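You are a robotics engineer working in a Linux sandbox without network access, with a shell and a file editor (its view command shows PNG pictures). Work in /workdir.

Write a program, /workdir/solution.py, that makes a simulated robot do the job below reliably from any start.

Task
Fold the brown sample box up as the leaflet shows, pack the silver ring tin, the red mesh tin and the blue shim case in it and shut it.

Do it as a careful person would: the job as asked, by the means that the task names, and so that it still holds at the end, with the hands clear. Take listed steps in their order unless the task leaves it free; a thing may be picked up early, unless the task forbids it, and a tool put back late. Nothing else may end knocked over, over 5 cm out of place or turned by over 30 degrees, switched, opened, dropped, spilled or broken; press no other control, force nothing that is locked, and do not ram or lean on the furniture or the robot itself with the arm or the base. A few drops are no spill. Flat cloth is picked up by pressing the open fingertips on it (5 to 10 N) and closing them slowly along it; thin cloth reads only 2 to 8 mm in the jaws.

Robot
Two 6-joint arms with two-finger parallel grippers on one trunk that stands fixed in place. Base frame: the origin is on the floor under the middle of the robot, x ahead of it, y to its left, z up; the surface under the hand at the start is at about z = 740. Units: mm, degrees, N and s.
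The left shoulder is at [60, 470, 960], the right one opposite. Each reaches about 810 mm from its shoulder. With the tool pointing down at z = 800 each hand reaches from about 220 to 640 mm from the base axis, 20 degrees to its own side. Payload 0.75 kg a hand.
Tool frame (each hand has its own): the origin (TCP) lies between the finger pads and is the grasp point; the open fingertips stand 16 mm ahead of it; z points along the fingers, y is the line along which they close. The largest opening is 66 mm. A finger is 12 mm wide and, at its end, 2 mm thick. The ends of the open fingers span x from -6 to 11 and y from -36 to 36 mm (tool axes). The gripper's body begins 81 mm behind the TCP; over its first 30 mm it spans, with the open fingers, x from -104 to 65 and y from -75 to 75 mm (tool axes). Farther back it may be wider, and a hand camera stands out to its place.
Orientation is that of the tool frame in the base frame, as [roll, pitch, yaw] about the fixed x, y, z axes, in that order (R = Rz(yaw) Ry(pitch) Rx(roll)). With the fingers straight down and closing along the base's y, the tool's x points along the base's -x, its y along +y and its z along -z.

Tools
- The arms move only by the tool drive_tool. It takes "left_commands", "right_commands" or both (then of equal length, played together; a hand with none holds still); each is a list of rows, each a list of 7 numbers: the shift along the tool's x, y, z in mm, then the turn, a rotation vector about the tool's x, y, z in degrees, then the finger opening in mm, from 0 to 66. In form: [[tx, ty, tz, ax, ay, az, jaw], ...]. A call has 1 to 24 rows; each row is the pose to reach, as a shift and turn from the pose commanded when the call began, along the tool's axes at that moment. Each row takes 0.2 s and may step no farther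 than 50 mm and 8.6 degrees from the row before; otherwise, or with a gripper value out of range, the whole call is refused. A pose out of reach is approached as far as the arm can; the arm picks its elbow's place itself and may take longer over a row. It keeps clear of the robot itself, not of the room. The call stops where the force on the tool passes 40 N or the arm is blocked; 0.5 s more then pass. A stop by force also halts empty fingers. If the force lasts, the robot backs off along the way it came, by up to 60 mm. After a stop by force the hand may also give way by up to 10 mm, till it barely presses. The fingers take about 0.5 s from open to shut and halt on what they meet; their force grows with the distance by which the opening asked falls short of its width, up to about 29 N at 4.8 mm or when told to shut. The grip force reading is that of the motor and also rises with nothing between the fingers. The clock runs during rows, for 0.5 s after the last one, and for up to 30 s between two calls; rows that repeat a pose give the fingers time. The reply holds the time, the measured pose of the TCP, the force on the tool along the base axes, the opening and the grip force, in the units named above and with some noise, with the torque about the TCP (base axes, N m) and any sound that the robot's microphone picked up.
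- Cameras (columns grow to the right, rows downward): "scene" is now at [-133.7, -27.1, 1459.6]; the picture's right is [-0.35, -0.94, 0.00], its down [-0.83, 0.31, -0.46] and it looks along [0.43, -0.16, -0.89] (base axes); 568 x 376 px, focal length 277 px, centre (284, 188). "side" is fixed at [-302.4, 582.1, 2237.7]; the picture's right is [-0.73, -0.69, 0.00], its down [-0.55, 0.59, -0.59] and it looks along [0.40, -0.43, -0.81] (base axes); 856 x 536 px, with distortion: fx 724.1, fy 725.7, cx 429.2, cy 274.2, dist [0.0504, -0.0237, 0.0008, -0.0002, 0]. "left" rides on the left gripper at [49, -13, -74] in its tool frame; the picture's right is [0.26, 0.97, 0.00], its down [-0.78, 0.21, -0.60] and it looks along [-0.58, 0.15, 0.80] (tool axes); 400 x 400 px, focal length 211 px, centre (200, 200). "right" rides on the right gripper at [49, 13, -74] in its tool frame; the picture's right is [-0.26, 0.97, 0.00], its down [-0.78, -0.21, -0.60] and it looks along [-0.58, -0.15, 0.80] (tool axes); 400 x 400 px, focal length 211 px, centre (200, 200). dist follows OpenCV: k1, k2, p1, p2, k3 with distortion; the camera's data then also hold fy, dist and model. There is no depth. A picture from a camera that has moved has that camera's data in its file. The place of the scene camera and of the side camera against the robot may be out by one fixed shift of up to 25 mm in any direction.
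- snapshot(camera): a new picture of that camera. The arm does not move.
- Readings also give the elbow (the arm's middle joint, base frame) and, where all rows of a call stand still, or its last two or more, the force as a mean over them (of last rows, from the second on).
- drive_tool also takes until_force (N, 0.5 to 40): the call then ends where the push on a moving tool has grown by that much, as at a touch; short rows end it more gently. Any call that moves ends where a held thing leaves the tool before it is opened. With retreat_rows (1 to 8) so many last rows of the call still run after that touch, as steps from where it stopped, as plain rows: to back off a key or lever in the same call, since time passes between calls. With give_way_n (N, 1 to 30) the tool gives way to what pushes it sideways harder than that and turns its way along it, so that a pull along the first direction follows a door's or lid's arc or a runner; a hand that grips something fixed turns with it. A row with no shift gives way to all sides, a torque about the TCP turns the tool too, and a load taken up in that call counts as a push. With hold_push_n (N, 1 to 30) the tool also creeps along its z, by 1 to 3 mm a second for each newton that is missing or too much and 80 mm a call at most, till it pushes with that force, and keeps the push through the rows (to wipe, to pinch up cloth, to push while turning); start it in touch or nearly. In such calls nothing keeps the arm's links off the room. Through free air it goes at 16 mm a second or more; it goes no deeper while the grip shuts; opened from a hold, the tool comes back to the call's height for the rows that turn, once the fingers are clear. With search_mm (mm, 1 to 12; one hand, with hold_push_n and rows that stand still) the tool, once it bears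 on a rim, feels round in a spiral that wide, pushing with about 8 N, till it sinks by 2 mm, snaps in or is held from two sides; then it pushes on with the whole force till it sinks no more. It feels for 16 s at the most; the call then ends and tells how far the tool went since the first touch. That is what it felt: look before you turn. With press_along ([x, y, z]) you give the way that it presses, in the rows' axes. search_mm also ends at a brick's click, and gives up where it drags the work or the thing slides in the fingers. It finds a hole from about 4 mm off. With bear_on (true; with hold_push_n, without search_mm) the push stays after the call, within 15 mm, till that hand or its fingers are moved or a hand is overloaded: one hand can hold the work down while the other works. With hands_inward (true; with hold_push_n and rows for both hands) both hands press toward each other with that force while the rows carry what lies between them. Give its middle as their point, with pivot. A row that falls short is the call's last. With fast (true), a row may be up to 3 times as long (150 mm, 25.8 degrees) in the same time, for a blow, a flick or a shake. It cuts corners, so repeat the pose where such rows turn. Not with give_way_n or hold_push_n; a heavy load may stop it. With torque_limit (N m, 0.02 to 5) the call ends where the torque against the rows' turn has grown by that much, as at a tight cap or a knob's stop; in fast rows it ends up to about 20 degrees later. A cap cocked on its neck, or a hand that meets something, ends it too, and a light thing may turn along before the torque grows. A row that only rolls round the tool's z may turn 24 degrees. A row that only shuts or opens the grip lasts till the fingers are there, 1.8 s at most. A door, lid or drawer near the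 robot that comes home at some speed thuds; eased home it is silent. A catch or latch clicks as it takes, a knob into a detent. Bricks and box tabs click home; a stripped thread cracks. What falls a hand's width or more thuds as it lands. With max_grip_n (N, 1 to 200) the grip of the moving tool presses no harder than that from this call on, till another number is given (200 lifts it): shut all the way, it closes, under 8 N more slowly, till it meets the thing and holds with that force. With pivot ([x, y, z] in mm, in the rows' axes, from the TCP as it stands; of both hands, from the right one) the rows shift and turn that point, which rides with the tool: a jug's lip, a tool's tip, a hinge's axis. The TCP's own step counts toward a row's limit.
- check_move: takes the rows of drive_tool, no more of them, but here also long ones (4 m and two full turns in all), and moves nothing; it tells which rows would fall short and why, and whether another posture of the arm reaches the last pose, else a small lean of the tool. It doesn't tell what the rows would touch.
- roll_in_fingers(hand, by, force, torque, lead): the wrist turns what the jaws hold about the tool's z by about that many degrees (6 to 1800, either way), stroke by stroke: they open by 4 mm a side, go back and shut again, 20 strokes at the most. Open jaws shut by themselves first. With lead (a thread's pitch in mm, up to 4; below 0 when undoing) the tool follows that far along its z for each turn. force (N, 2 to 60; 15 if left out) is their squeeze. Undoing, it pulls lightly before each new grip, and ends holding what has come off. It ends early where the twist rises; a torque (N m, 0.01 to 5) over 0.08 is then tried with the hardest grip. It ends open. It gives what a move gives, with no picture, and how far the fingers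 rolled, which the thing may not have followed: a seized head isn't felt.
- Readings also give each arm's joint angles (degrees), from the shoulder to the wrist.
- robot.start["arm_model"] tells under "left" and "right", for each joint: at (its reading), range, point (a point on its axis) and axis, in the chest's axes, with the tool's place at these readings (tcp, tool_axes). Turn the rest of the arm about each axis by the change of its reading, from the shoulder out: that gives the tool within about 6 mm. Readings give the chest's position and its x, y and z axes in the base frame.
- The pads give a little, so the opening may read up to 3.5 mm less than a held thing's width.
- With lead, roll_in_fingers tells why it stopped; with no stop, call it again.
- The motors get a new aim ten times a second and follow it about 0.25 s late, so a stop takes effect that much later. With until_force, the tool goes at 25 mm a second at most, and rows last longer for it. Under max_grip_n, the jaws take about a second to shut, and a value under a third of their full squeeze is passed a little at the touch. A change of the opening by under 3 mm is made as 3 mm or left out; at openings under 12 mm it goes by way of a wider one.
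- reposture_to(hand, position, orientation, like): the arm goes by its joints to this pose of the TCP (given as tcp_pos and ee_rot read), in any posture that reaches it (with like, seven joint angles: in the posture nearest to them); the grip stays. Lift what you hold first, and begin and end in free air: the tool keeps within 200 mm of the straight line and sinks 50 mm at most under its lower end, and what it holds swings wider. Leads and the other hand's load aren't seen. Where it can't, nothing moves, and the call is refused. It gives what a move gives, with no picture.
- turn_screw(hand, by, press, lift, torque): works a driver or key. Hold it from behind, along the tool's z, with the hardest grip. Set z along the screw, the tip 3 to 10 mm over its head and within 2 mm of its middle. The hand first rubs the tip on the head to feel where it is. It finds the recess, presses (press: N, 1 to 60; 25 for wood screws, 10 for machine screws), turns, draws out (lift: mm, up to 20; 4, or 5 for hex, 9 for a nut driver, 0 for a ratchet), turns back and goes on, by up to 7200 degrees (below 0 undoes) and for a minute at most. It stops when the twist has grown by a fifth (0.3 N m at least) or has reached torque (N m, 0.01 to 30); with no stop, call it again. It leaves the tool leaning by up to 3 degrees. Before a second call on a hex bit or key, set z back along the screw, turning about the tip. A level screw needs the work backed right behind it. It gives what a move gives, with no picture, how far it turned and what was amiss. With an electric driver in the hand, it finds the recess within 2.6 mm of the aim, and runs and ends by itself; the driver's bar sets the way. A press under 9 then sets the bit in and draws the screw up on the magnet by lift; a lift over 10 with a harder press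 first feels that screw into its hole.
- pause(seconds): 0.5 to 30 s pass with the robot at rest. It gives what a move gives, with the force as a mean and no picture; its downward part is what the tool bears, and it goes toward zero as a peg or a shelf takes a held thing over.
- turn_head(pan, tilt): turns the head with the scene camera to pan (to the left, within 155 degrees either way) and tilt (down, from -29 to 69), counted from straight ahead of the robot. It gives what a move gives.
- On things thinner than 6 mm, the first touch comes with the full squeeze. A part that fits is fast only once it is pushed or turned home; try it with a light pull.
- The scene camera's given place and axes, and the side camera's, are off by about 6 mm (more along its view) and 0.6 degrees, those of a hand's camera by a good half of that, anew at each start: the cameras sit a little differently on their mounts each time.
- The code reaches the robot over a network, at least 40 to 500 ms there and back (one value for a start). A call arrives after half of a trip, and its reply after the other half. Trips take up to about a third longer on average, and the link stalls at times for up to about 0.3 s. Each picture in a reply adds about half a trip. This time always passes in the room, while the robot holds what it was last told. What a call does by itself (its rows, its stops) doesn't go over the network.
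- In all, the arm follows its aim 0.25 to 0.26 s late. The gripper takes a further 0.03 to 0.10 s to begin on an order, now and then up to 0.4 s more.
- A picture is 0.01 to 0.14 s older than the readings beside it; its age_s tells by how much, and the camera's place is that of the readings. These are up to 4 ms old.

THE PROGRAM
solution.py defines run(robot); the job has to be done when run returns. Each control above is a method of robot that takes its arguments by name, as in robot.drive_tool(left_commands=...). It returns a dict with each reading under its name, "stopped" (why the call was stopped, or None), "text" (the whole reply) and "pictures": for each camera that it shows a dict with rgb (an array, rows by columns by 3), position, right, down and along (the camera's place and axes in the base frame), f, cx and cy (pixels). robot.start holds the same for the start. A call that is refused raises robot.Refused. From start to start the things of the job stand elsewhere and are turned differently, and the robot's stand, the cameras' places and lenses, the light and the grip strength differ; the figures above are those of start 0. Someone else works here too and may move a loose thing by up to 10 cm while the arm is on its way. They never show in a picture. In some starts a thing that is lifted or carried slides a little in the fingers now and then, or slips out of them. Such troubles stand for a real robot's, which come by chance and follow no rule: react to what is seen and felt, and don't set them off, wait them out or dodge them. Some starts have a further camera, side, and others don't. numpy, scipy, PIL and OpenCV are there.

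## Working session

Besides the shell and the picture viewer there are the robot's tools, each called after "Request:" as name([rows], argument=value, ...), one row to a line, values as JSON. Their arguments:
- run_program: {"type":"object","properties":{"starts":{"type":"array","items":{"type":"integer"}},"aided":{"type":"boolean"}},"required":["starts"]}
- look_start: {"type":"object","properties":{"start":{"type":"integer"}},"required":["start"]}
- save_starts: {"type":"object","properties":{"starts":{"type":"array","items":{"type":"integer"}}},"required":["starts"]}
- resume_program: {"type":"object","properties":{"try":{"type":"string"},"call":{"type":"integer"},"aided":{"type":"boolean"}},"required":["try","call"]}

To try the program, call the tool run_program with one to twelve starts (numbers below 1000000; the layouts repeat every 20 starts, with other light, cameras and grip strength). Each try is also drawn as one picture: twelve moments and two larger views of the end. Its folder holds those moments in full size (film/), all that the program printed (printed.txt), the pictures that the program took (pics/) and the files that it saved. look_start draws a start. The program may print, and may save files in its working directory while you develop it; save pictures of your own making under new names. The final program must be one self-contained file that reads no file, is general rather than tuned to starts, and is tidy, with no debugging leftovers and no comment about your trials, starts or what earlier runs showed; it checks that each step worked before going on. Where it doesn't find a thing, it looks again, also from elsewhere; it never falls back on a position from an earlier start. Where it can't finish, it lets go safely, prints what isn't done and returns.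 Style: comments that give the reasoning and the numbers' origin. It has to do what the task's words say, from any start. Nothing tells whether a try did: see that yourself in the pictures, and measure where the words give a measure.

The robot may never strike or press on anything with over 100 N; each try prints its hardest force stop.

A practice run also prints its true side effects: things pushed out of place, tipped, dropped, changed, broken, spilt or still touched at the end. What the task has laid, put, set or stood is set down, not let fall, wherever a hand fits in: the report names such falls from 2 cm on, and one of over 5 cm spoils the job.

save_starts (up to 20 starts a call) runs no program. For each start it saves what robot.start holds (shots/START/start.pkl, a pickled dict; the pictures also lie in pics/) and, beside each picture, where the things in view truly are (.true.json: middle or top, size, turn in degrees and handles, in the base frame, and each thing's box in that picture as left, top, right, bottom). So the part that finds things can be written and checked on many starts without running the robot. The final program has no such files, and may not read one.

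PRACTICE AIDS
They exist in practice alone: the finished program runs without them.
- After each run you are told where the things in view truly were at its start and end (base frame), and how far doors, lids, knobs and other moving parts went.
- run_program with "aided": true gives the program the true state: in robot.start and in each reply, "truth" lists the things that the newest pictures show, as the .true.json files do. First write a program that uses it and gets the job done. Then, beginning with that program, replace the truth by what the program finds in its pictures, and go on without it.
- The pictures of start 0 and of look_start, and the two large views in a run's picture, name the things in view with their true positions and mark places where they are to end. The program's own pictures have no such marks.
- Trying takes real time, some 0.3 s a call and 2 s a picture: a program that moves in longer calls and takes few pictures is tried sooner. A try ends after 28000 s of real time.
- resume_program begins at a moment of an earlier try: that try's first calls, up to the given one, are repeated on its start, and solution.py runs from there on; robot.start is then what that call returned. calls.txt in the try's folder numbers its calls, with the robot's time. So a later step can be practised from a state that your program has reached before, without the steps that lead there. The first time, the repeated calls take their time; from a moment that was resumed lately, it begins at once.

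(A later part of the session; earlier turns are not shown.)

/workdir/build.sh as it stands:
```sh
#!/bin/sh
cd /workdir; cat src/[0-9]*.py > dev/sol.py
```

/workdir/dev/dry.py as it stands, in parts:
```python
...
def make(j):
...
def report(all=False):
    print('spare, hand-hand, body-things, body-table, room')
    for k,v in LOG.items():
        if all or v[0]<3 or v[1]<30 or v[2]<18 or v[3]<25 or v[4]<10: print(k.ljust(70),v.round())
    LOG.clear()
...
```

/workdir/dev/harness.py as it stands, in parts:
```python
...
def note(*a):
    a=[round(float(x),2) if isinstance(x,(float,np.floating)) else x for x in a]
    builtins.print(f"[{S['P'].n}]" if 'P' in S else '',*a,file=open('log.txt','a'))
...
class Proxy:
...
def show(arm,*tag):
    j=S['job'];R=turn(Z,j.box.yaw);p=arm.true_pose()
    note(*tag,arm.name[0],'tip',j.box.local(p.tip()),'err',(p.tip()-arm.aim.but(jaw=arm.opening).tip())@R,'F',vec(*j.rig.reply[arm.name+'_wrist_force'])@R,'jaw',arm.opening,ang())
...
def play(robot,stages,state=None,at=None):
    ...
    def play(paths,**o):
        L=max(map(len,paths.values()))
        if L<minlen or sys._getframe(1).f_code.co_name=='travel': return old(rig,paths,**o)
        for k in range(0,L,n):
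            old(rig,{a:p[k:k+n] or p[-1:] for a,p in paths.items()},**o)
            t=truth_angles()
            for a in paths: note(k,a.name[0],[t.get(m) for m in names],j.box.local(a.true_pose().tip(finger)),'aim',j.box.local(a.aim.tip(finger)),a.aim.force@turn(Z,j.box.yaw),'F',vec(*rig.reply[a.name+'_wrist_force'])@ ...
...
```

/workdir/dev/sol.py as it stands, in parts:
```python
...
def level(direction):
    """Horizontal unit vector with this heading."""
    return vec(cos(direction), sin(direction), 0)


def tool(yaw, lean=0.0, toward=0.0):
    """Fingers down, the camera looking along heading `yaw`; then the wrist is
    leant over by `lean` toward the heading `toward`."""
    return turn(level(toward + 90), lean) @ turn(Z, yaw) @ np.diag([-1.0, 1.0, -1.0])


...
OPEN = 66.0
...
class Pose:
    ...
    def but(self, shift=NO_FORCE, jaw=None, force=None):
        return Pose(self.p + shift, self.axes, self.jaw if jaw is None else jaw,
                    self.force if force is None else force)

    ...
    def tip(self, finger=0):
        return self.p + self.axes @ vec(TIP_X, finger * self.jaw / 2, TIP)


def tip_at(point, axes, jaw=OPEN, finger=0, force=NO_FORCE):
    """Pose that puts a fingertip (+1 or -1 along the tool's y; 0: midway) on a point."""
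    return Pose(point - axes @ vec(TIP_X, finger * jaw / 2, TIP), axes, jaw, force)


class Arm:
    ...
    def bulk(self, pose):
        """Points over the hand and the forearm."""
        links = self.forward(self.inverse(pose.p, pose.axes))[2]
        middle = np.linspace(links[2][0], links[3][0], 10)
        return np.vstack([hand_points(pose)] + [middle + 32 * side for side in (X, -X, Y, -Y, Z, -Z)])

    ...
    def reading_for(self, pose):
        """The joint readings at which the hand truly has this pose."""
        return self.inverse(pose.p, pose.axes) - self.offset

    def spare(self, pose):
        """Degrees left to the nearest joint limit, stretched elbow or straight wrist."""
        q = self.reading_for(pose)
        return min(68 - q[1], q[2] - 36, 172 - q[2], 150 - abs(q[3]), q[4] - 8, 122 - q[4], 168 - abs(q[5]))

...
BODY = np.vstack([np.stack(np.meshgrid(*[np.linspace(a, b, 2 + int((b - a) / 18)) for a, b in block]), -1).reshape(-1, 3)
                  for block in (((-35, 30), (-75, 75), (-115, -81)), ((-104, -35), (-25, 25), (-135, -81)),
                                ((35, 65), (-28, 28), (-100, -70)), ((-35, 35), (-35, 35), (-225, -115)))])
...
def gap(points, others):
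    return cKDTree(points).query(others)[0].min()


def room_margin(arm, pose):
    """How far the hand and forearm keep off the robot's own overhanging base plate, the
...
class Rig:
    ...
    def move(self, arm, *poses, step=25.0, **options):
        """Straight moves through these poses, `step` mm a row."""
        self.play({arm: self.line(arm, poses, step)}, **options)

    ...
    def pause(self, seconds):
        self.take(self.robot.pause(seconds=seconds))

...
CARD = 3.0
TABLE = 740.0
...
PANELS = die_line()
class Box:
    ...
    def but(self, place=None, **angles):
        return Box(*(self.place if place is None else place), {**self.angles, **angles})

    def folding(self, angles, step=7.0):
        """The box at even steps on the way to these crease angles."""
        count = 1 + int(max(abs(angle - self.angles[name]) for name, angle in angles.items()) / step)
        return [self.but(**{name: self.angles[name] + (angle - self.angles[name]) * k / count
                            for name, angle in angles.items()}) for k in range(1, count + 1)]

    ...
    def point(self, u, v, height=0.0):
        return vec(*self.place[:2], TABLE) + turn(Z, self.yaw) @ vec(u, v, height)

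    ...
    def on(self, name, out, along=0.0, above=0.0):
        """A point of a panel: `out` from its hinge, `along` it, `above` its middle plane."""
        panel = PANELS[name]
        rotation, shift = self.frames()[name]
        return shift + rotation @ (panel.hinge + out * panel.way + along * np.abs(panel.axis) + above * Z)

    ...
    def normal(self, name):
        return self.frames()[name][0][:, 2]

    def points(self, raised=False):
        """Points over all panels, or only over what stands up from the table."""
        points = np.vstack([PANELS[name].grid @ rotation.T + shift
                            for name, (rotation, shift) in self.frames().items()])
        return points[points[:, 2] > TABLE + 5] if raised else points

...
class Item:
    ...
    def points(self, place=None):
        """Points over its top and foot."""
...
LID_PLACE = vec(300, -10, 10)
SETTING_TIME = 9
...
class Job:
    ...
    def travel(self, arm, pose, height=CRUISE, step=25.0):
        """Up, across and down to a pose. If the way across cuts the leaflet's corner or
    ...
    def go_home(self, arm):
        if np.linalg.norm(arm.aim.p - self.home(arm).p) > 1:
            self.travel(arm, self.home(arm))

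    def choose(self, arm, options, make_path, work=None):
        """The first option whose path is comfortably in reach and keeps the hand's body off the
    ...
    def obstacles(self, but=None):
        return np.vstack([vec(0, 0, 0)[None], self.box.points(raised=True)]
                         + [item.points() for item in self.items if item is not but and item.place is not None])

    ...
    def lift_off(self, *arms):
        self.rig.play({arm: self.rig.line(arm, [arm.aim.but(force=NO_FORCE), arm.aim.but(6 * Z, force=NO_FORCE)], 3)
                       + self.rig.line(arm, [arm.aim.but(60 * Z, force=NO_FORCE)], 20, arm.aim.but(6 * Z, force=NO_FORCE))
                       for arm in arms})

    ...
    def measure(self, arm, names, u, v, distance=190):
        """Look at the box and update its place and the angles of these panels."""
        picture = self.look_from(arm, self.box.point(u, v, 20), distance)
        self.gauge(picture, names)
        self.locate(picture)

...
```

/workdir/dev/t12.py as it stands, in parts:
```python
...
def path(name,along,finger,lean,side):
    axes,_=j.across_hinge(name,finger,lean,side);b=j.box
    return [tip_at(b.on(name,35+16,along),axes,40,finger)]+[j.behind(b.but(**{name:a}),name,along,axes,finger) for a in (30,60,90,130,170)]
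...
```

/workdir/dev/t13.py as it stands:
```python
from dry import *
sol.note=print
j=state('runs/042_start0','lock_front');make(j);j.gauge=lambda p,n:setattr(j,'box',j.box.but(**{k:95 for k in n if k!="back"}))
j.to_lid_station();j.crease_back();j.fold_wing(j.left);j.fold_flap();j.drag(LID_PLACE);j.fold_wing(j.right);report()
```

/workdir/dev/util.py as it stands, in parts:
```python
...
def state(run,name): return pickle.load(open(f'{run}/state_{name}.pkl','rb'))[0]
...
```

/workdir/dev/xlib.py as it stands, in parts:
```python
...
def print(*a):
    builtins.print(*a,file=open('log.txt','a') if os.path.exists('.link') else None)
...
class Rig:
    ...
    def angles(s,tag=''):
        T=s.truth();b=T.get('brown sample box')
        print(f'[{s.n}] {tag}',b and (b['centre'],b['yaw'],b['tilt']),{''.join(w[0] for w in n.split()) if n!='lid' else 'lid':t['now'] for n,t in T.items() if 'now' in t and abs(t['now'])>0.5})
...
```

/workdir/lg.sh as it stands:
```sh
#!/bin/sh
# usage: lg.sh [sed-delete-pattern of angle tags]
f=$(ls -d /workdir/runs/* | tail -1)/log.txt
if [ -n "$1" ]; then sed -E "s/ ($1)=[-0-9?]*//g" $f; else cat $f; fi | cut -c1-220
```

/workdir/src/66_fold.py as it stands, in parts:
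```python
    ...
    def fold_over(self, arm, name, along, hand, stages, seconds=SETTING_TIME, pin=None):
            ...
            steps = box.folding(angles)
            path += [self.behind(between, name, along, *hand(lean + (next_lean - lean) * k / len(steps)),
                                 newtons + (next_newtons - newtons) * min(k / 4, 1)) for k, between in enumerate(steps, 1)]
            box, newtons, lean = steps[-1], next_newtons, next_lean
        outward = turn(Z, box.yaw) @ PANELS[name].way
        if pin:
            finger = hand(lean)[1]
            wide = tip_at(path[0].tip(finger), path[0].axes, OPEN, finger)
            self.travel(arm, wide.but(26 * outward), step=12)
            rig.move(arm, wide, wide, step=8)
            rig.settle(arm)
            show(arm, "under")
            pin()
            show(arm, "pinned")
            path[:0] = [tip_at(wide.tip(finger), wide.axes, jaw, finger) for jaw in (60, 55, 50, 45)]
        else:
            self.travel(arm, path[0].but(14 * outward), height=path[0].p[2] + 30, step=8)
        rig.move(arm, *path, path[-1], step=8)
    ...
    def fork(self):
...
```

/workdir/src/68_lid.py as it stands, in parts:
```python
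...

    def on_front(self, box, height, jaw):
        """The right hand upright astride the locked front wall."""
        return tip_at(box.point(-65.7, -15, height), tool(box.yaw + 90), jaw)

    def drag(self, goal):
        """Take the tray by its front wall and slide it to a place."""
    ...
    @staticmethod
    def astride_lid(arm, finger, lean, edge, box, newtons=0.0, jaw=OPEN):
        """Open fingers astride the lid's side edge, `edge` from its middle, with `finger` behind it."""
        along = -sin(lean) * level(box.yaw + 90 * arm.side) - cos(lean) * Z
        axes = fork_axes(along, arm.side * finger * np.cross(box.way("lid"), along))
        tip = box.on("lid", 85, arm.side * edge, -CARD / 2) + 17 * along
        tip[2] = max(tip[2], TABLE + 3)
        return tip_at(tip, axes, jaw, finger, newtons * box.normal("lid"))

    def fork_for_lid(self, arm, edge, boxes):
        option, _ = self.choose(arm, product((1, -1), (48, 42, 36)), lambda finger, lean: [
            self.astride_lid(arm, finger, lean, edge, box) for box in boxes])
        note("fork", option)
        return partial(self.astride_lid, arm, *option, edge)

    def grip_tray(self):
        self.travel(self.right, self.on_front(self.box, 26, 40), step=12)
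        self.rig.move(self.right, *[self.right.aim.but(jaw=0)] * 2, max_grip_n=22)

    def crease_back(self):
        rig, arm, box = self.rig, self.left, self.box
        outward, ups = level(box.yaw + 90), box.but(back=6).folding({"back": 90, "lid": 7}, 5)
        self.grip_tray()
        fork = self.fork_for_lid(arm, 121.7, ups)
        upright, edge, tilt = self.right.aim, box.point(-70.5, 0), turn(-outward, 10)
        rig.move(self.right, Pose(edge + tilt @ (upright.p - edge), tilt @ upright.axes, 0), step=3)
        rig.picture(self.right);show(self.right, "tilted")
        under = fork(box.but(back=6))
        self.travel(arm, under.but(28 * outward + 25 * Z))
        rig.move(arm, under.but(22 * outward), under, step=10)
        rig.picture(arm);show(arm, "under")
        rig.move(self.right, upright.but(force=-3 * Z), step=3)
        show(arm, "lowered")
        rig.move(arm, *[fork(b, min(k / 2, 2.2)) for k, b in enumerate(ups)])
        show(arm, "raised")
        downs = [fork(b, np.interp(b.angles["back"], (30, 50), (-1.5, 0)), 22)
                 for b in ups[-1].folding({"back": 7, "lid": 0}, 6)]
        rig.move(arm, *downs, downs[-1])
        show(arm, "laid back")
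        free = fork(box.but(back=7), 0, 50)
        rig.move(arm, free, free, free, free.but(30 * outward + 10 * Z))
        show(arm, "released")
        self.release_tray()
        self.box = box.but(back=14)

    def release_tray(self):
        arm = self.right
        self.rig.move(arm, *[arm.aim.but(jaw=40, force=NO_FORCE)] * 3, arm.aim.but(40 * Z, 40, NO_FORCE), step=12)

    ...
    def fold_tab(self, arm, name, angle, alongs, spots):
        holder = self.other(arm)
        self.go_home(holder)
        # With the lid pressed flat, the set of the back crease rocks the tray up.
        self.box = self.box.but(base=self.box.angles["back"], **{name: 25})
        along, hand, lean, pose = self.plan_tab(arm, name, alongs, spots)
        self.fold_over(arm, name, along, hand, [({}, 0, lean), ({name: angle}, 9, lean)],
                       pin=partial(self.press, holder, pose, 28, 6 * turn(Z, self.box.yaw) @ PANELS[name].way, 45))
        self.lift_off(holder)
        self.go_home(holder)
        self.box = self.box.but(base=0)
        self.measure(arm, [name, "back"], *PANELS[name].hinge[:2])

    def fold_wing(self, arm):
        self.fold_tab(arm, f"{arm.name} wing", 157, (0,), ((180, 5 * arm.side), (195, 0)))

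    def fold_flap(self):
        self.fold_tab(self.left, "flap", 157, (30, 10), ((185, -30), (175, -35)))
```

```bash
cd /workdir && ./lg.sh 'lfe|rfe|ls|rs|front|inner|top|lbe|rbe'
```

```text
[375] locate [-1.4 -5.6  4. ] [ 310.6 -182.3   48.7] 0.97 145 T[306, -180, 741] 48 t0 back=16 lw=100
[375] flap 30 -12 42 1
[379] under l tip [238.1  34.3  28.8] err [-1.1 -0.3  0.5] F [ 0.3 -2.6 -4.5] jaw 65.7 T[299, -199, 741] 50 t0 back=16 lw=100
[381] pinned l tip [238.4  32.4  32.5] err [-0.7 -2.2  4.2] F [ 0.4 -3.6 -3.3] jaw 65.7 T[301, -196, 761] 50 t16 back=16 lw=100
[383] folded l tip [179.3  45.3  17.3] err [-25.3  12.5  -7.7] F [0.2 5.7 8.9] jaw 39.1 T[301, -196, 761] 50 t16 back=16 lw=100
[384] held l tip [179.4  45.3  17.2] err [-25.3  12.5  -7.8] F [0.2 4.9 7.9] jaw 38.9 T[302, -196, 761] 50 t16 back=16 lw=100
[385] released l tip [242.9  32.7  61.7] err [-1.4 -0.1 -4.1] F [ 0.3  0.6 -4.4] jaw 39.9 T[302, -196, 761] 50 t16 back=16 lw=100
[389] locate [ -4.9 -16.2   2. ] [ 305.7 -198.5   50.7] 0.96 114 T[301, -198, 741] 50 t0 back=17 lw=100
[389] === saved flap call 389 t 1129.9 T[301, -198, 741] 50 t0 back=17 lw=100
[391] locate [0.4 0.2 0. ] [ 306.1 -198.2   50.7] 0.96 126 T[301, -198, 741] 50 t0 back=17 lw=100
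[394] dragged r tip [ 81.8 154.7  27.8] err [-0.3 -0.8 -0.2] F [-8.7 -3.1  4.7] jaw 9.0 T[297, -11, 742] 9 t0 back=18 lw=100
[397] locate [ 0.2  0.5 -0.2] [300.2  -9.5   9.8] 0.97 160 T[297, -11, 741] 9 t0 back=18 lw=100
[397] === saved dragLID_PLACE call 397 t 1150.9 T[297, -11, 741] 9 t0 back=18 lw=100
[398] right wing 0 0 36 -1
[403] under r tip [182.3 -85.   21.6] err [-2.7 -0.5 -3.6] F [ 1.   0.  -3.6] jaw 65.9 T[297, -11, 741] 9 t0 back=18 lw=100
[405] pinned r tip [183.4 -86.3  22.8] err [-1.6 -1.8 -2.4] F [ 3.8  1.1 -4.5] jaw 65.9 T[300, -9, 763] 9 t18 back=18 lw=100 rw=22
[407] folded r tip [175.9 -41.6  18.9] err [-9.1  8.9 -4.6] F [-7.1 -5.1  9.3] jaw 39.3 T[300, -9, 763] 9 t18 back=18 lw=100 rw=172
[408] held r tip [176.  -41.5  18.9] err [-9.   9.  -4.6] F [-7.1 -5.1 10.7] jaw 39.3 T[300, -9, 763] 9 t18 back=18 lw=100 rw=172
[409] released r tip [182.9 -90.5  58.6] err [-2.1 -0.8 -5.6] F [12.6  5.5 -4.8] jaw 39.8 T[300, -9, 763] 9 t18 back=18 lw=100 rw=103
[413] locate [ 1.  -1.3 -0.1] [301.2 -10.8   9.7] 1.0 90 T[297, -10, 741] 9 t0 back=18 lw=100 rw=103
[413] === saved fold_wingjright call 413 t 1211.6 T[297, -10, 741] 9 t0 back=18 lw=100 rw=103
```

```bash
cd /workdir && python3 - <<'E'
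s=open('src/66_fold.py').read()
s=s.replace('''            self.travel(arm, wide.but(26 * outward), step=12)
''','''            edge = self.box.but(base=0, **{name: 0}).on(name, PANELS[name].width, along)
            self.travel(arm, wide.but(((edge - wide.tip(finger)) @ outward + 10) * outward), step=10)
''')
open('src/66_fold.py','w').write(s)
s=open('src/68_lid.py').read()
s=s.replace("[({}, 0, lean), ({name: angle}, 9, lean)]","[({}, 0, lean), ({name: 120}, 7.5, lean), ({name: angle}, 8, lean)]")
s=s.replace('wing", 157,','wing", 162,').replace('"flap", 157,','"flap", 162,')
s=s.replace("box, newtons=0.0, jaw=OPEN):\n        \"\"\"Open fingers astride","box, newtons=0.0, jaw=OPEN, overlap=17):\n        \"\"\"Open fingers astride").replace("+ 17 * along","+ overlap * along")
s=s.replace("tip[2] = max(tip[2], TABLE + 3)\n        return tip_at(tip, axes, jaw, finger, newtons * box.normal(\"lid\"))","tip[2] = max(tip[2], TABLE + 2)\n        return tip_at(tip, axes, jaw, finger, newtons * box.normal(\"lid\"))")
s=s.replace('''(-1.5, 0)), 22)
                 for b in ups[-1].folding({"back": 7, "lid": 0}, 6)]''','''(-1.5, 0)), 16, 12)
                 for b in ups[-1].folding({"back": 4, "lid": 0}, 6)]''').replace("free = fork(box.but(back=7), 0, 50)","free = fork(box.but(back=5), 0, 50, 12)").replace("box.but(back=14)","box.but(back=12)")
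open('src/68_lid.py','w').write(s)
E
./build.sh; python3 dev/t13.py
cat > solution.py <<'E'
import sys; sys.path.insert(0,'/workdir/dev')
from harness import *
def run(robot): play(robot,['crease_back','fold_wing(j.left)','fold_flap','drag(LID_PLACE)','fold_wing(j.right)'],'/workdir/runs/050_start0/state_to_lid_station.pkl')
E
```

```text
fork (-1, 36)
left wing 0 0 36 -1
flap 30 -12 42 1
right wing 0 0 36 -1
spare, hand-hand, body-things, body-table, room
 r                                                                     [ 15.  69.  68. 106.   0.]
```

Request:
resume_program(try="runs/050_start0", call=325, aided=true)

```text
start 0: the program ran to its end; ended at 1201 s after 69 calls; force stops 0; side effects: none; picture: runs/053_start0/film.png
truly, at the start (base frame, mm): brown sample box middle [336.0, -141.0, 741.0], turned -76.0 degrees; silver ring tin middle [269.0, 116.0, 749.0], turned -93.0 degrees; brown sample box inside top [338.0, -141.0, 743.0], turned -76.0 degrees; red mesh tin middle [301.0, -361.0, 749.0], turned -104.0 degrees; blue shim case middle [430.0, 79.0, 749.0], turned -66.0 degrees; brown sample box left back ear middle [398.0, -10.0, 741.0], turned to 0.0 degrees (shut 90.0, open 0.0); brown sample box left side middle [310.0, -31.0, 741.0], turned to 0.0 degrees (shut 90.0, open 0.0); brown sample box left lid wing middle [486.0, 1.0, 741.0], turned to 0.0 degrees (shut 90.0, open 0.0); brown sample box left front ear middle [220.0, -53.0, 741.0], turned to -0.0 degrees (shut 90.0, open 0.0); brown sample box back wall middle [425.0, -120.0, 741.0], turned to -0.0 degrees (shut 90.0, open 0.0); brown sample box right side middle [363.0, -251.0, 741.0], turned to 0.0 degrees (shut 90.0, open 0.0); brown sample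 box right back ear middle [450.0, -230.0, 741.0], turned to 0.0 degrees (shut 90.0, open 0.0); brown sample box lid middle [508.0, -100.0, 741.0], turned to -0.0 degrees (shut 90.0, open 0.0); brown sample box right front ear middle [272.0, -273.0, 741.0], turned to -0.0 degrees (shut 90.0, open 0.0); brown sample box front wall middle [248.0, -162.0, 741.0], turned to -0.0 degrees (shut 90.0, open 0.0); brown sample box wall top middle [224.0, -168.0, 741.0], turned to -0.0 degrees (shut 90.0, open 0.0)
truly, at the end (base frame, mm): brown sample box middle [296.0, -10.0, 741.0], turned -81.0 degrees; silver ring tin middle [255.0, 152.0, 749.0], turned -48.0 degrees; brown sample box inside top [298.0, -9.0, 743.0], turned -81.0 degrees; red mesh tin middle [301.0, -361.0, 749.0], turned -104.0 degrees; blue shim case middle [345.0, 144.0, 749.0], turned -91.0 degrees; brown sample box right lid wing middle [479.0, -65.0, 783.0], turned to 103.2 degrees (shut 90.0, open 0.0); brown sample box lid flap middle [520.0, 26.0, 798.0], turned to 103.2 degrees (shut 90.0, open 0.0); brown sample box lid middle [467.0, 18.0, 767.0], turned to -0.1 degrees (shut 90.0, open 0.0); brown sample box right back ear middle [374.0, -66.0, 763.0], turned to 84.0 degrees (shut 90.0, open 0.0); brown sample box back wall middle [385.0, 5.0, 747.0], turned to 14.0 degrees (shut 90.0, open 0.0); brown sample box left lid wing middle [453.0, 100.0, 783.0], turned to 103.0 degrees (shut 90.0, open 0.0); brown sample box right side middle [310.0, -100.0, 763.0], turned to 89.1 degrees (shut 90.0, open 0.0); brown sample box left back ear middle [353.0, 68.0, 763.0], turned to 84.0 degrees (shut 90.0, open 0.0); brown sample box left side middle [282.0, 81.0, 763.0], turned to 89.1 degrees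 (shut 90.0, open 0.0); brown sample box wall top middle [231.0, -20.0, 785.0], turned to 87.6 degrees (shut 90.0, open 0.0); brown sample box inner wall middle [235.0, -19.0, 764.0], turned to 91.4 degrees (shut 90.0, open 0.0)
truly, parts that move: brown sample box left back ear turns from 90 (shut) to 0 (open) degrees: 0 at the start, 0 to 89.4 on the way, 84 at the end; brown sample box left side turns from 90 (shut) to 0 (open) degrees: 0 at the start, 0 to 89.1 on the way, 89.1 at the end; brown sample box left lid wing turns from 90 (shut) to 0 (open) degrees: 0 at the start, 0 to 172 on the way, 103 at the end; brown sample box left front ear turns from 90 (shut) to 0 (open) degrees: -0 at the start, -0 to -0 on the way, -0 at the end; brown sample box back wall turns from 90 (shut) to 0 (open) degrees: -0 at the start, -2.5 to 88 on the way, 14 at the end; brown sample box right side turns from 90 (shut) to 0 (open) degrees: 0 at the start, 0 to 89.1 on the way, 89.1 at the end; brown sample box right back ear turns from 90 (shut) to 0 (open) degrees: 0 at the start, 0 to 89.4 on the way, 84 at the end; brown sample box lid turns from 90 (shut) to 0 (open) degrees: -0 at the start, -2.4 to 8.9 on the way, -0.1 at the end
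```

```bash
cd /workdir && ./lg.sh 'lfe|rfe|ls|rs|front|inner|top|lbe|rbe'
```

```text
[327] fork (-1, 36)
[329] tilted r tip [-71.6 -14.2  24.7] err [-1.3  0.8 -1.8] F [ 6.   1.1 -4.3] jaw 8.7 T[306, -183, 755] 49 t10
[332] under l tip [189.6  87.8  20.9] err [-5.1  2.7 -0.4] F [ 4.1 13.8 10.2] jaw 65.9 T[306, -184, 754] 49 t9 back=-2
[333] lowered l tip [190.3  86.2  21.1] err [-4.4  1.2 -0.2] F [2.3 8.3 6.1] jaw 65.9 T[307, -185, 742] 49 t0 back=4 lid=2
[334] raised l tip [ 23.4 118.7 109.9] err [-4.6  1.5 -1.5] F [8.  7.7 1.9] jaw 65.9 T[304, -182, 745] 50 t2 back=88 lw=4 lid=9
[335]   !! drive_tool ['stopped in row 23 (left hand): the held thing left the tool; the commanded pose is now the measured one']
[337] laid back l tip [191.6 109.8   6.5] err [-5.2  1.6 -0.2] F [-0.4  3.2  6.2] jaw 16.0 T[307, -182, 743] 49 t1 back=4 lw=5 lid=-2
[338] released l tip [195.5 125.9  24.2] err [-0.2  1.5 -2.4] F [-3.1 -7.8 -4.5] jaw 49.8 T[306, -182, 743] 49 t1 back=11 lid=-2
[339] === saved crease_back call 339 t 1004.1 T[306, -182, 741] 49 t0 back=11 lid=-2
[340] left wing 0 0 36 -1
[344] under l tip [184.9  85.   23.6] err [-0.1  0.5 -1.5] F [-2.  -4.3 -6.5] jaw 65.9 T[306, -182, 741] 49 t0 back=11 lid=-2
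[346] pinned l tip [188.1  86.   23.3] err [ 3.1  1.5 -1.9] F [-1.9 -2.5 -4.9] jaw 65.9 T[311, -180, 756] 49 t12 back=12 lw=22
[348] folded l tip [186.3  50.6  18.3] err [ 1.3  0.9 -3.4] F [1.9 5.4 8.5] jaw 39.2 T[311, -180, 756] 49 t12 back=12 lw=172
[349] held l tip [186.3  50.2  18.1] err [ 1.3  0.5 -3.6] F [1.5 5.2 9. ] jaw 39.6 T[311, -180, 756] 49 t12 back=12 lw=172
[350] released l tip [185.4  90.7  60.7] err [ 0.4  1.7 -3.8] F [-4.  -7.  -4.9] jaw 39.8 T[311, -180, 756] 49 t12 back=12 lw=103
[354] locate [-0.   0.8  0. ] [ 314.  -181.3   49.8] 0.98 161 T[310, -181, 741] 49 t0 back=12 lw=103
[354] === saved fold_wingjleft call 354 t 1060.7 T[310, -181, 741] 49 t0 back=12 lw=103
[354] flap 30 -12 42 1
[358] under l tip [237.8  35.4  27.3] err [-1.4  0.9 -1. ] F [-0.3  2.5 -4.4] jaw 65.8 T[310, -181, 741] 49 t0 back=12 lw=103
[360] pinned l tip [238.8  34.3  29.6] err [-0.3 -0.3  1.2] F [ 0.8 -0.1 -5.1] jaw 65.9 T[311, -183, 757] 50 t13 back=13 flap=28 lw=103
[362] folded l tip [195.6  41.2  20.9] err [-8.2  8.4 -2.2] F [ 2.3 16.1 14.4] jaw 38.9 T[311, -183, 757] 50 t13 back=13 flap=172 lw=103
[363] held l tip [195.6  40.5  20.9] err [-8.3  7.7 -2.2] F [ 2.6 11.9 11.3] jaw 38.9 T[311, -183, 757] 50 t13 back=13 flap=172 lw=103
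[364] released l tip [243.4  35.4  59.8] err [ 0.   2.6 -6.4] F [-0.4  1.7 -4.2] jaw 40.0 T[311, -183, 757] 50 t13 back=13 flap=103 lw=103
[368] locate [ 1.8 -3.5  0.9] [ 315.8 -184.8   50.7] 0.97 120 T[311, -184, 741] 50 t0 back=13 flap=103 lw=103
[368] === saved fold_flap call 368 t 1114.5 T[311, -184, 741] 50 t0 back=13 flap=103 lw=103
[370] locate [-0.6  0.4 -0.2] [ 315.2 -184.5   50.5] 0.98 128 T[311, -184, 741] 50 t0 back=13? flap=103 lw=103
[373] dragged r tip [ 64.4 153.2  27.7] err [-0.9 -0.7 -0.3] F [-8.3 -3.2  2.1] jaw 9.0 T[297, -11, 742] 10 t0 back=13 flap=103 lw=103
[376] locate [-0.   0.3  0.2] [300.   -9.7  10.2] 0.95 169 T[297, -10, 741] 10 t0 back=14 flap=103 lw=103
[376] === saved dragLID_PLACE call 376 t 1135.7 T[297, -10, 741] 10 t0 back=14 flap=103 lw=103
[377] right wing 0 0 42 -1
[382] under r tip [185.  -86.1  28.6] err [-0.  -0.3 -0.1] F [-12.   -4.9   2.6] jaw 65.9 T[297, -10, 741] 10 t0 back=14 flap=103 lw=103
[384] pinned r tip [185.5 -88.   23.6] err [ 0.5 -2.2 -5.1] F [-0.9 -1.2 -0.5] jaw 65.9 T[298, -9, 758] 9 t14 back=14 flap=103 lw=103 rw=19
[386] folded r tip [181.4 -48.8  20. ] err [-3.6  2.2 -3.4] F [-12.7  -8.4  11.2] jaw 39.9 T[298, -9, 758] 9 t14 back=14 flap=103 lw=103 rw=172
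[387] held r tip [181.7 -48.7  20. ] err [-3.3  2.3 -3.3] F [-8.1 -6.8  9.9] jaw 39.8 T[298, -9, 758] 9 t14 back=14 flap=103 lw=103 rw=172
[388] released r tip [182.5 -89.   60.6] err [-2.5  1.3 -5.5] F [11.6  4.6 -4.9] jaw 40.2 T[298, -9, 758] 9 t14 back=14 flap=103 lw=103 rw=103
[394] locate [ 0.7 -0.4 -0.5] [300.7 -10.2   9.7] 0.99 102 T[296, -10, 741] 9 t0 back=14 flap=103 lw=103 rw=103
[394] === saved fold_wingjright call 394 t 1200.8 T[296, -10, 741] 9 t0 back=14 flap=103 lw=103 rw=103
```

```bash
cd /workdir
ls runs | tail -3; ls runs/053_start0/*.pkl | grep state; cat src/68_lid.py | sed -n 28,125p
```

```text
051_start0
052_start0
053_start0
runs/053_start0/state_crease_back.pkl
runs/053_start0/state_dragLID_PLACE.pkl
runs/053_start0/state_fold_flap.pkl
runs/053_start0/state_fold_wingjleft.pkl
runs/053_start0/state_fold_wingjright.pkl
        self.lift_off(self.left)
        self.go_home(self.left)
        self.drag(FLAP_PLACE)

    @staticmethod
    def astride_lid(arm, finger, lean, edge, box, newtons=0.0, jaw=OPEN, overlap=17):
        """Open fingers astride the lid's side edge, `edge` from its middle, with `finger` behind it."""
        along = -sin(lean) * level(box.yaw + 90 * arm.side) - cos(lean) * Z
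        axes = fork_axes(along, arm.side * finger * np.cross(box.way("lid"), along))
        tip = box.on("lid", 85, arm.side * edge, -CARD / 2) + overlap * along
        tip[2] = max(tip[2], TABLE + 2)
        return tip_at(tip, axes, jaw, finger, newtons * box.normal("lid"))

    def fork_for_lid(self, arm, edge, boxes):
        option, _ = self.choose(arm, product((1, -1), (48, 42, 36)), lambda finger, lean: [
            self.astride_lid(arm, finger, lean, edge, box) for box in boxes])
        note("fork", option)
        return partial(self.astride_lid, arm, *option, edge)

    def grip_tray(self):
        self.travel(self.right, self.on_front(self.box, 26, 40), step=12)
        self.rig.move(self.right, *[self.right.aim.but(jaw=0)] * 2, max_grip_n=22)

    def crease_back(self):
        rig, arm, box = self.rig, self.left, self.box
        outward, ups = level(box.yaw + 90), box.but(back=6).folding({"back": 90, "lid": 7}, 5)
        self.grip_tray()
        fork = self.fork_for_lid(arm, 121.7, ups)
        upright, edge, tilt = self.right.aim, box.point(-70.5, 0), turn(-outward, 10)
        rig.move(self.right, Pose(edge + tilt @ (upright.p - edge), tilt @ upright.axes, 0), step=3)
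        rig.picture(self.right);show(self.right, "tilted")
        under = fork(box.but(back=6))
        self.travel(arm, under.but(28 * outward + 25 * Z))
        rig.move(arm, under.but(22 * outward), under, step=10)
        rig.picture(arm);show(arm, "under")
        rig.move(self.right, upright.but(force=-3 * Z), step=3)
        show(arm, "lowered")
        rig.move(arm, *[fork(b, min(k / 2, 2.2)) for k, b in enumerate(ups)])
        show(arm, "raised")
        downs = [fork(b, np.interp(b.angles["back"], (30, 50), (-1.5, 0)), 16, 12)
                 for b in ups[-1].folding({"back": 4, "lid": 0}, 6)]
        rig.move(arm, *downs, downs[-1])
        show(arm, "laid back")
        free = fork(box.but(back=5), 0, 50, 12)
        rig.move(arm, free, free, free, free.but(30 * outward + 10 * Z))
        show(arm, "released")
        self.release_tray()
        self.box = box.but(back=12)

    def release_tray(self):
        arm = self.right
        self.rig.move(arm, *[arm.aim.but(jaw=40, force=NO_FORCE)] * 3, arm.aim.but(40 * Z, 40, NO_FORCE), step=12)

    def plan_tab(self, arm, name, alongs, spots):
        """How the hand is to fold a wing or the flap, and where the other one pins the lid."""
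        outward = turn(Z, self.box.yaw) @ PANELS[name].way
        (along, sideways, lean, finger), work = self.choose(
            arm, product(alongs, (0, -12, 12, -24, 24), (48, 42, 36), (1, -1)), lambda along, sideways, lean, finger: [
                self.behind(self.box.but(**{name: a}), name, along, *self.across_hinge(name, finger, lean, sideways))
                .but(out * outward) for a, out in ((25, 30), (25, 0), (60, 0), (110, 0), (160, 0))])
        note(name, along, sideways, lean, finger)
        pose = self.pressing_pose(self.other(arm), [[self.box.point(*spot, CARD)] for spot in spots], (25, 32, 40, 18), work)
        return along, partial(self.across_hinge, name, finger, sideways=sideways), lean, pose

    def fold_tab(self, arm, name, angle, alongs, spots):
        holder = self.other(arm)
        self.go_home(holder)
        # With the lid pressed flat, the set of the back crease rocks the tray up.
        self.box = self.box.but(base=self.box.angles["back"], **{name: 25})
        along, hand, lean, pose = self.plan_tab(arm, name, alongs, spots)
        self.fold_over(arm, name, along, hand, [({}, 0, lean), ({name: 120}, 7.5, lean), ({name: angle}, 8, lean)],
                       pin=partial(self.press, holder, pose, 28, 6 * turn(Z, self.box.yaw) @ PANELS[name].way, 45))
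        self.lift_off(holder)
        self.go_home(holder)
        self.box = self.box.but(base=0)
        self.measure(arm, [name, "back"], *PANELS[name].hinge[:2])

    def fold_wing(self, arm):
        self.fold_tab(arm, f"{arm.name} wing", 162, (0,), ((180, 5 * arm.side), (195, 0)))

    def fold_flap(self):
        self.fold_tab(self.left, "flap", 162, (30, 10), ((185, -30), (175, -35)))
```

View /workdir/runs/053_start0/film/11_1201s.png

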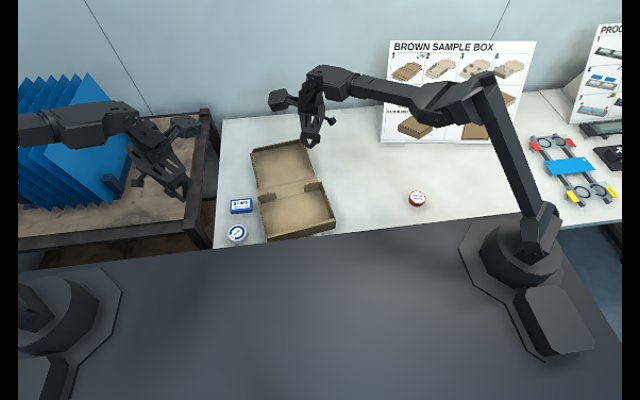

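```bash
cd /workdir && python3 - <<'E'
s=open('src/68_lid.py').read()
s=s.replace('''    def on_front(self, box, height, jaw):
        """The right hand upright astride the locked front wall."""
        return tip_at(box.point(-65.7, -15, height), tool(box.yaw + 90), jaw)
''','''    def on_front(self, box, height, jaw, aside=0):
        """The right hand astride the locked front wall, upright or leant `aside` to the right."""
        return tip_at(box.point(-65.7, -15 - aside, height), tool(box.yaw + 90, aside, box.yaw - 90), jaw)
''')
s=s.replace('''    def grip_tray(self):
        self.travel(self.right, self.on_front(self.box, 26, 40), step=12)
''','''    def grip_tray(self, aside=0):
        self.travel(self.right, self.on_front(self.box, 26, 40, aside), step=12)
''')
s+='''
    def raise_back(self):
        rig, arm, box = self.rig, self.left, self.box
        outward, ups = level(box.yaw + 90), [box] + box.folding({"back": 90, "lid": 7}, 5)
        self.grip_tray(15)
        fork = self.fork_for_lid(arm, 87, ups)
        under = fork(box).but(-4 * Z)
        self.travel(arm, under.but(24 * outward), step=12)
        rig.move(arm, under, step=8)
        show(arm, "under")
        rig.move(arm, *[fork(b, min(k / 2, 2.4)) for k, b in enumerate(ups)])
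        show(arm, "raised")
        rig.pause(SETTING_TIME)
        downs = [fork(b) for b in ups[-1].folding({"back": 40, "lid": 0}, 6)]
        rig.move(arm, *downs, downs[-1].but(-70 * downs[-1].axes[:, 2]))
        show(arm, "released")
        self.release_tray()
        self.go_home(self.right)
        self.box = box.but(back=52)
        self.measure(arm, ["back", "lid"], 70, 0, 240)

    @staticmethod
    def on_ridge(finger, sideways, box, jaw, forward=0.0, down=0.0):
        """The fingers astride the ridge between lid and flap, `finger` behind the lid. With a
        narrow gap the ridge nests between the two tips, so that they cannot slide off."""
        swung = box.angles["back"] + box.angles["lid"]
        tip = box.on("lid", 129 - np.interp(swung, (115, 150), (14, 22)), 0, -CARD / 2)
        if swung < 90:
            tip = box.on("lid", 129, 0, -CARD / 2) - 14 * Z
        axes = tool(box.yaw - 90 * finger, sideways, box.yaw + 90)
        return tip_at(tip, axes, jaw, finger, -forward * level(box.yaw) - down * Z)

    def shut(self):
        rig, arm, box = self.rig, self.left, self.box
        ups = [box] + box.folding({"back": 90, "lid": 10}, 5) + box.but(back=90, lid=10).folding({"lid": 30}, 5)
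        downs = ups[-1].folding({"lid": 90}, 4)
        self.grip_tray(28)
        option, _ = self.choose(arm, product((20, 28, 36), (1, -1)), lambda sideways, finger: [
            self.on_ridge(finger, sideways, b, 60) for b in ups + downs[:1]])
        note("ridge", option)
        ridge = partial(self.on_ridge, *option[::-1])
        self.travel(arm, ridge(box, 60).but(14 * level(box.yaw)), height=TABLE + 215, step=12)
        rig.move(arm, *[ridge(b, 60, min(k, 2.2)) for k, b in enumerate(ups)])
        show(arm, "over")
        rig.move(arm, *[ridge(ups[-1], jaw, 2.2, 1) for jaw in range(56, 21, -4)], ridge(ups[-1], 22, 0.8, 3.5))
        show(arm, "nested")
        holder = self.right
        loose = holder.aim.but(jaw=26)
        rig.move(holder, loose, loose, loose, loose.but(-45 * loose.axes[:, 2]), step=10)
        rig.move(holder, holder.aim.but(-70 * Y))
        show(arm, "alone")
        rig.move(arm, *[ridge(b, 22, 0.5, 3.5) for b in downs])
        show(arm, "down")
        rig.move(arm, *[ridge(downs[-1], jaw, 0, 5) for jaw in (18, 14, 10, 5, 0)], *[ridge(downs[-1], 0, 0, 25)] * 2)
        show(arm, "pressed")
        rig.pause(SETTING_TIME)
        self.lift_off(arm)
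        show(arm, "off")
'''
open('src/68_lid.py','w').write(s)
E
./build.sh; cat > dev/t16.py <<'E'
from dry import *
sol.note=print
j=state('runs/053_start0','fold_wingjright');make(j);j.gauge=lambda p,n:None
j.raise_back();j.shut();report(True)
E
python3 dev/t16.py
```

```text
fork (1, 48)
choose shut 0 []Traceback (most recent call last):
  File "/workdir/dev/t16.py", line 4, in <module>
    j.raise_back();j.shut();report(True)
                   ~~~~~~^^
  File "/workdir/dev/sol.py", line 1683, in shut
    option, _ = self.choose(arm, product((20, 28, 36), (1, -1)), lambda sideways, finger: [
                ~~~~~~~~~~~^^^^^^^^^^^^^^^^^^^^^^^^^^^^^^^^^^^^^^^^^^^^^^^^^^^^^^^^^^^^^^^^
        self.on_ridge(finger, sideways, b, 60) for b in ups + downs[:1]])
        ^^^^^^^^^^^^^^^^^^^^^^^^^^^^^^^^^^^^^^^^^^^^^^^^^^^^^^^^^^^^^^^^^
  File "/workdir/dev/sol.py", line 927, in choose
    raise Trouble(f"the {arm.name} hand has no room to work")
sol.Trouble: the left hand has no room to work
```

```bash
cd /workdir && cat > dev/t17.py <<'E'
from dry import *
j=state('runs/053_start0','fold_wingjright');make(j)
box=j.box=j.box.but(back=52);arm=j.left
j.grip_tray(28);H=j.right.bulk(j.right.aim)
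for sw in (20,28,36):
  for f in (1,):
    for bk,ld in ((52,0),(70,5),(90,10),(90,30),(90,34),(90,60),(90,90)):
        b=box.but(back=bk,lid=ld);p=j.on_ridge(f,sw,b,60 if ld<40 else 22)
        print(sw,f,bk+ld,arm.reading_for(p).round(),round(arm.spare(p)),'hh',gap(H,arm.bulk(p)).round(),'room',room_margin(arm,p).round(),'thing',gap(j.obstacles(),p.p+BODY@p.axes.T).round(),'holder-lid',gap(b.points()[b.points()[:,2]>TABLE+50],H).round())
E
python3 dev/t17.py
```

```text
20 1 52 [-47.  43.  62. -11.  59.  39.] 25 hh 109.0 room 133.0 thing 36.0 holder-lid 91.0
20 1 75 [-53.  34.  71.  -9.  58.  33.] 34 hh 73.0 room 129.0 thing 69.0 holder-lid 57.0
20 1 100 [-60.  28.  81.  -7.  53.  25.] 40 hh 17.0 room 92.0 thing 101.0 holder-lid 6.0
20 1 120 [-64.  27.  86.  -6.  49.  21.] 41 hh 4.0 room 62.0 thing 113.0 holder-lid 3.0
20 1 124 [-65.  27.  87.  -5.  48.  20.] 40 hh 4.0 room 56.0 thing 115.0 holder-lid 1.0
20 1 150 [-66.  30.  90.  -6.  41.  20.] 33 hh 1.0 room 48.0 thing 101.0 holder-lid 3.0
20 1 180 [-68.  35.  93.  -6.  33.  19.] 25 hh 2.0 room 23.0 thing 61.0 holder-lid inf
28 1 52 [-46.  38.  72. -19.  49.  47.] 30 hh 112.0 room 121.0 thing 28.0 holder-lid 91.0
28 1 75 [-51.  30.  80. -17.  46.  40.] 38 hh 73.0 room 125.0 thing 60.0 holder-lid 57.0
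28 1 100 [-59.  24.  89. -14.  42.  32.] 34 hh 20.0 room 89.0 thing 93.0 holder-lid 6.0
28 1 120 [-63.  23.  94. -12.  37.  27.] 29 hh 1.0 room 60.0 thing 107.0 holder-lid 3.0
28 1 124 [-64.  23.  95. -12.  36.  27.] 28 hh 2.0 room 54.0 thing 109.0 holder-lid 1.0
28 1 150 [-65.  27.  98. -14.  29.  28.] 21 hh 6.0 room 45.0 thing 94.0 holder-lid 3.0
28 1 180 [-67.  32. 101. -17.  21.  30.] 13 hh 4.0 room 14.0 thing 49.0 holder-lid inf
36 1 52 [-44.  36.  80. -32.  40.  59.] 32 hh 114.0 room 108.0 thing 22.0 holder-lid 91.0
36 1 75 [-49.  27.  88. -29.  37.  52.] 29 hh 74.0 room 123.0 thing 52.0 holder-lid 57.0
36 1 100 [-57.  21.  97. -26.  31.  44.] 23 hh 22.0 room 87.0 thing 85.0 holder-lid 6.0
36 1 120 [-62.  21. 102. -25.  26.  40.] 18 hh 4.0 room 58.0 thing 101.0 holder-lid 3.0
36 1 124 [-63.  21. 103. -25.  25.  40.] 17 hh 5.0 room 53.0 thing 103.0 holder-lid 1.0
36 1 150 [-64.  25. 105. -32.  18.  46.] 10 hh 10.0 room 41.0 thing 87.0 holder-lid 3.0
36 1 180 [-66.  31. 107. -52.  11.  65.] 3 hh 3.0 room 4.0 thing 36.0 holder-lid inf
```

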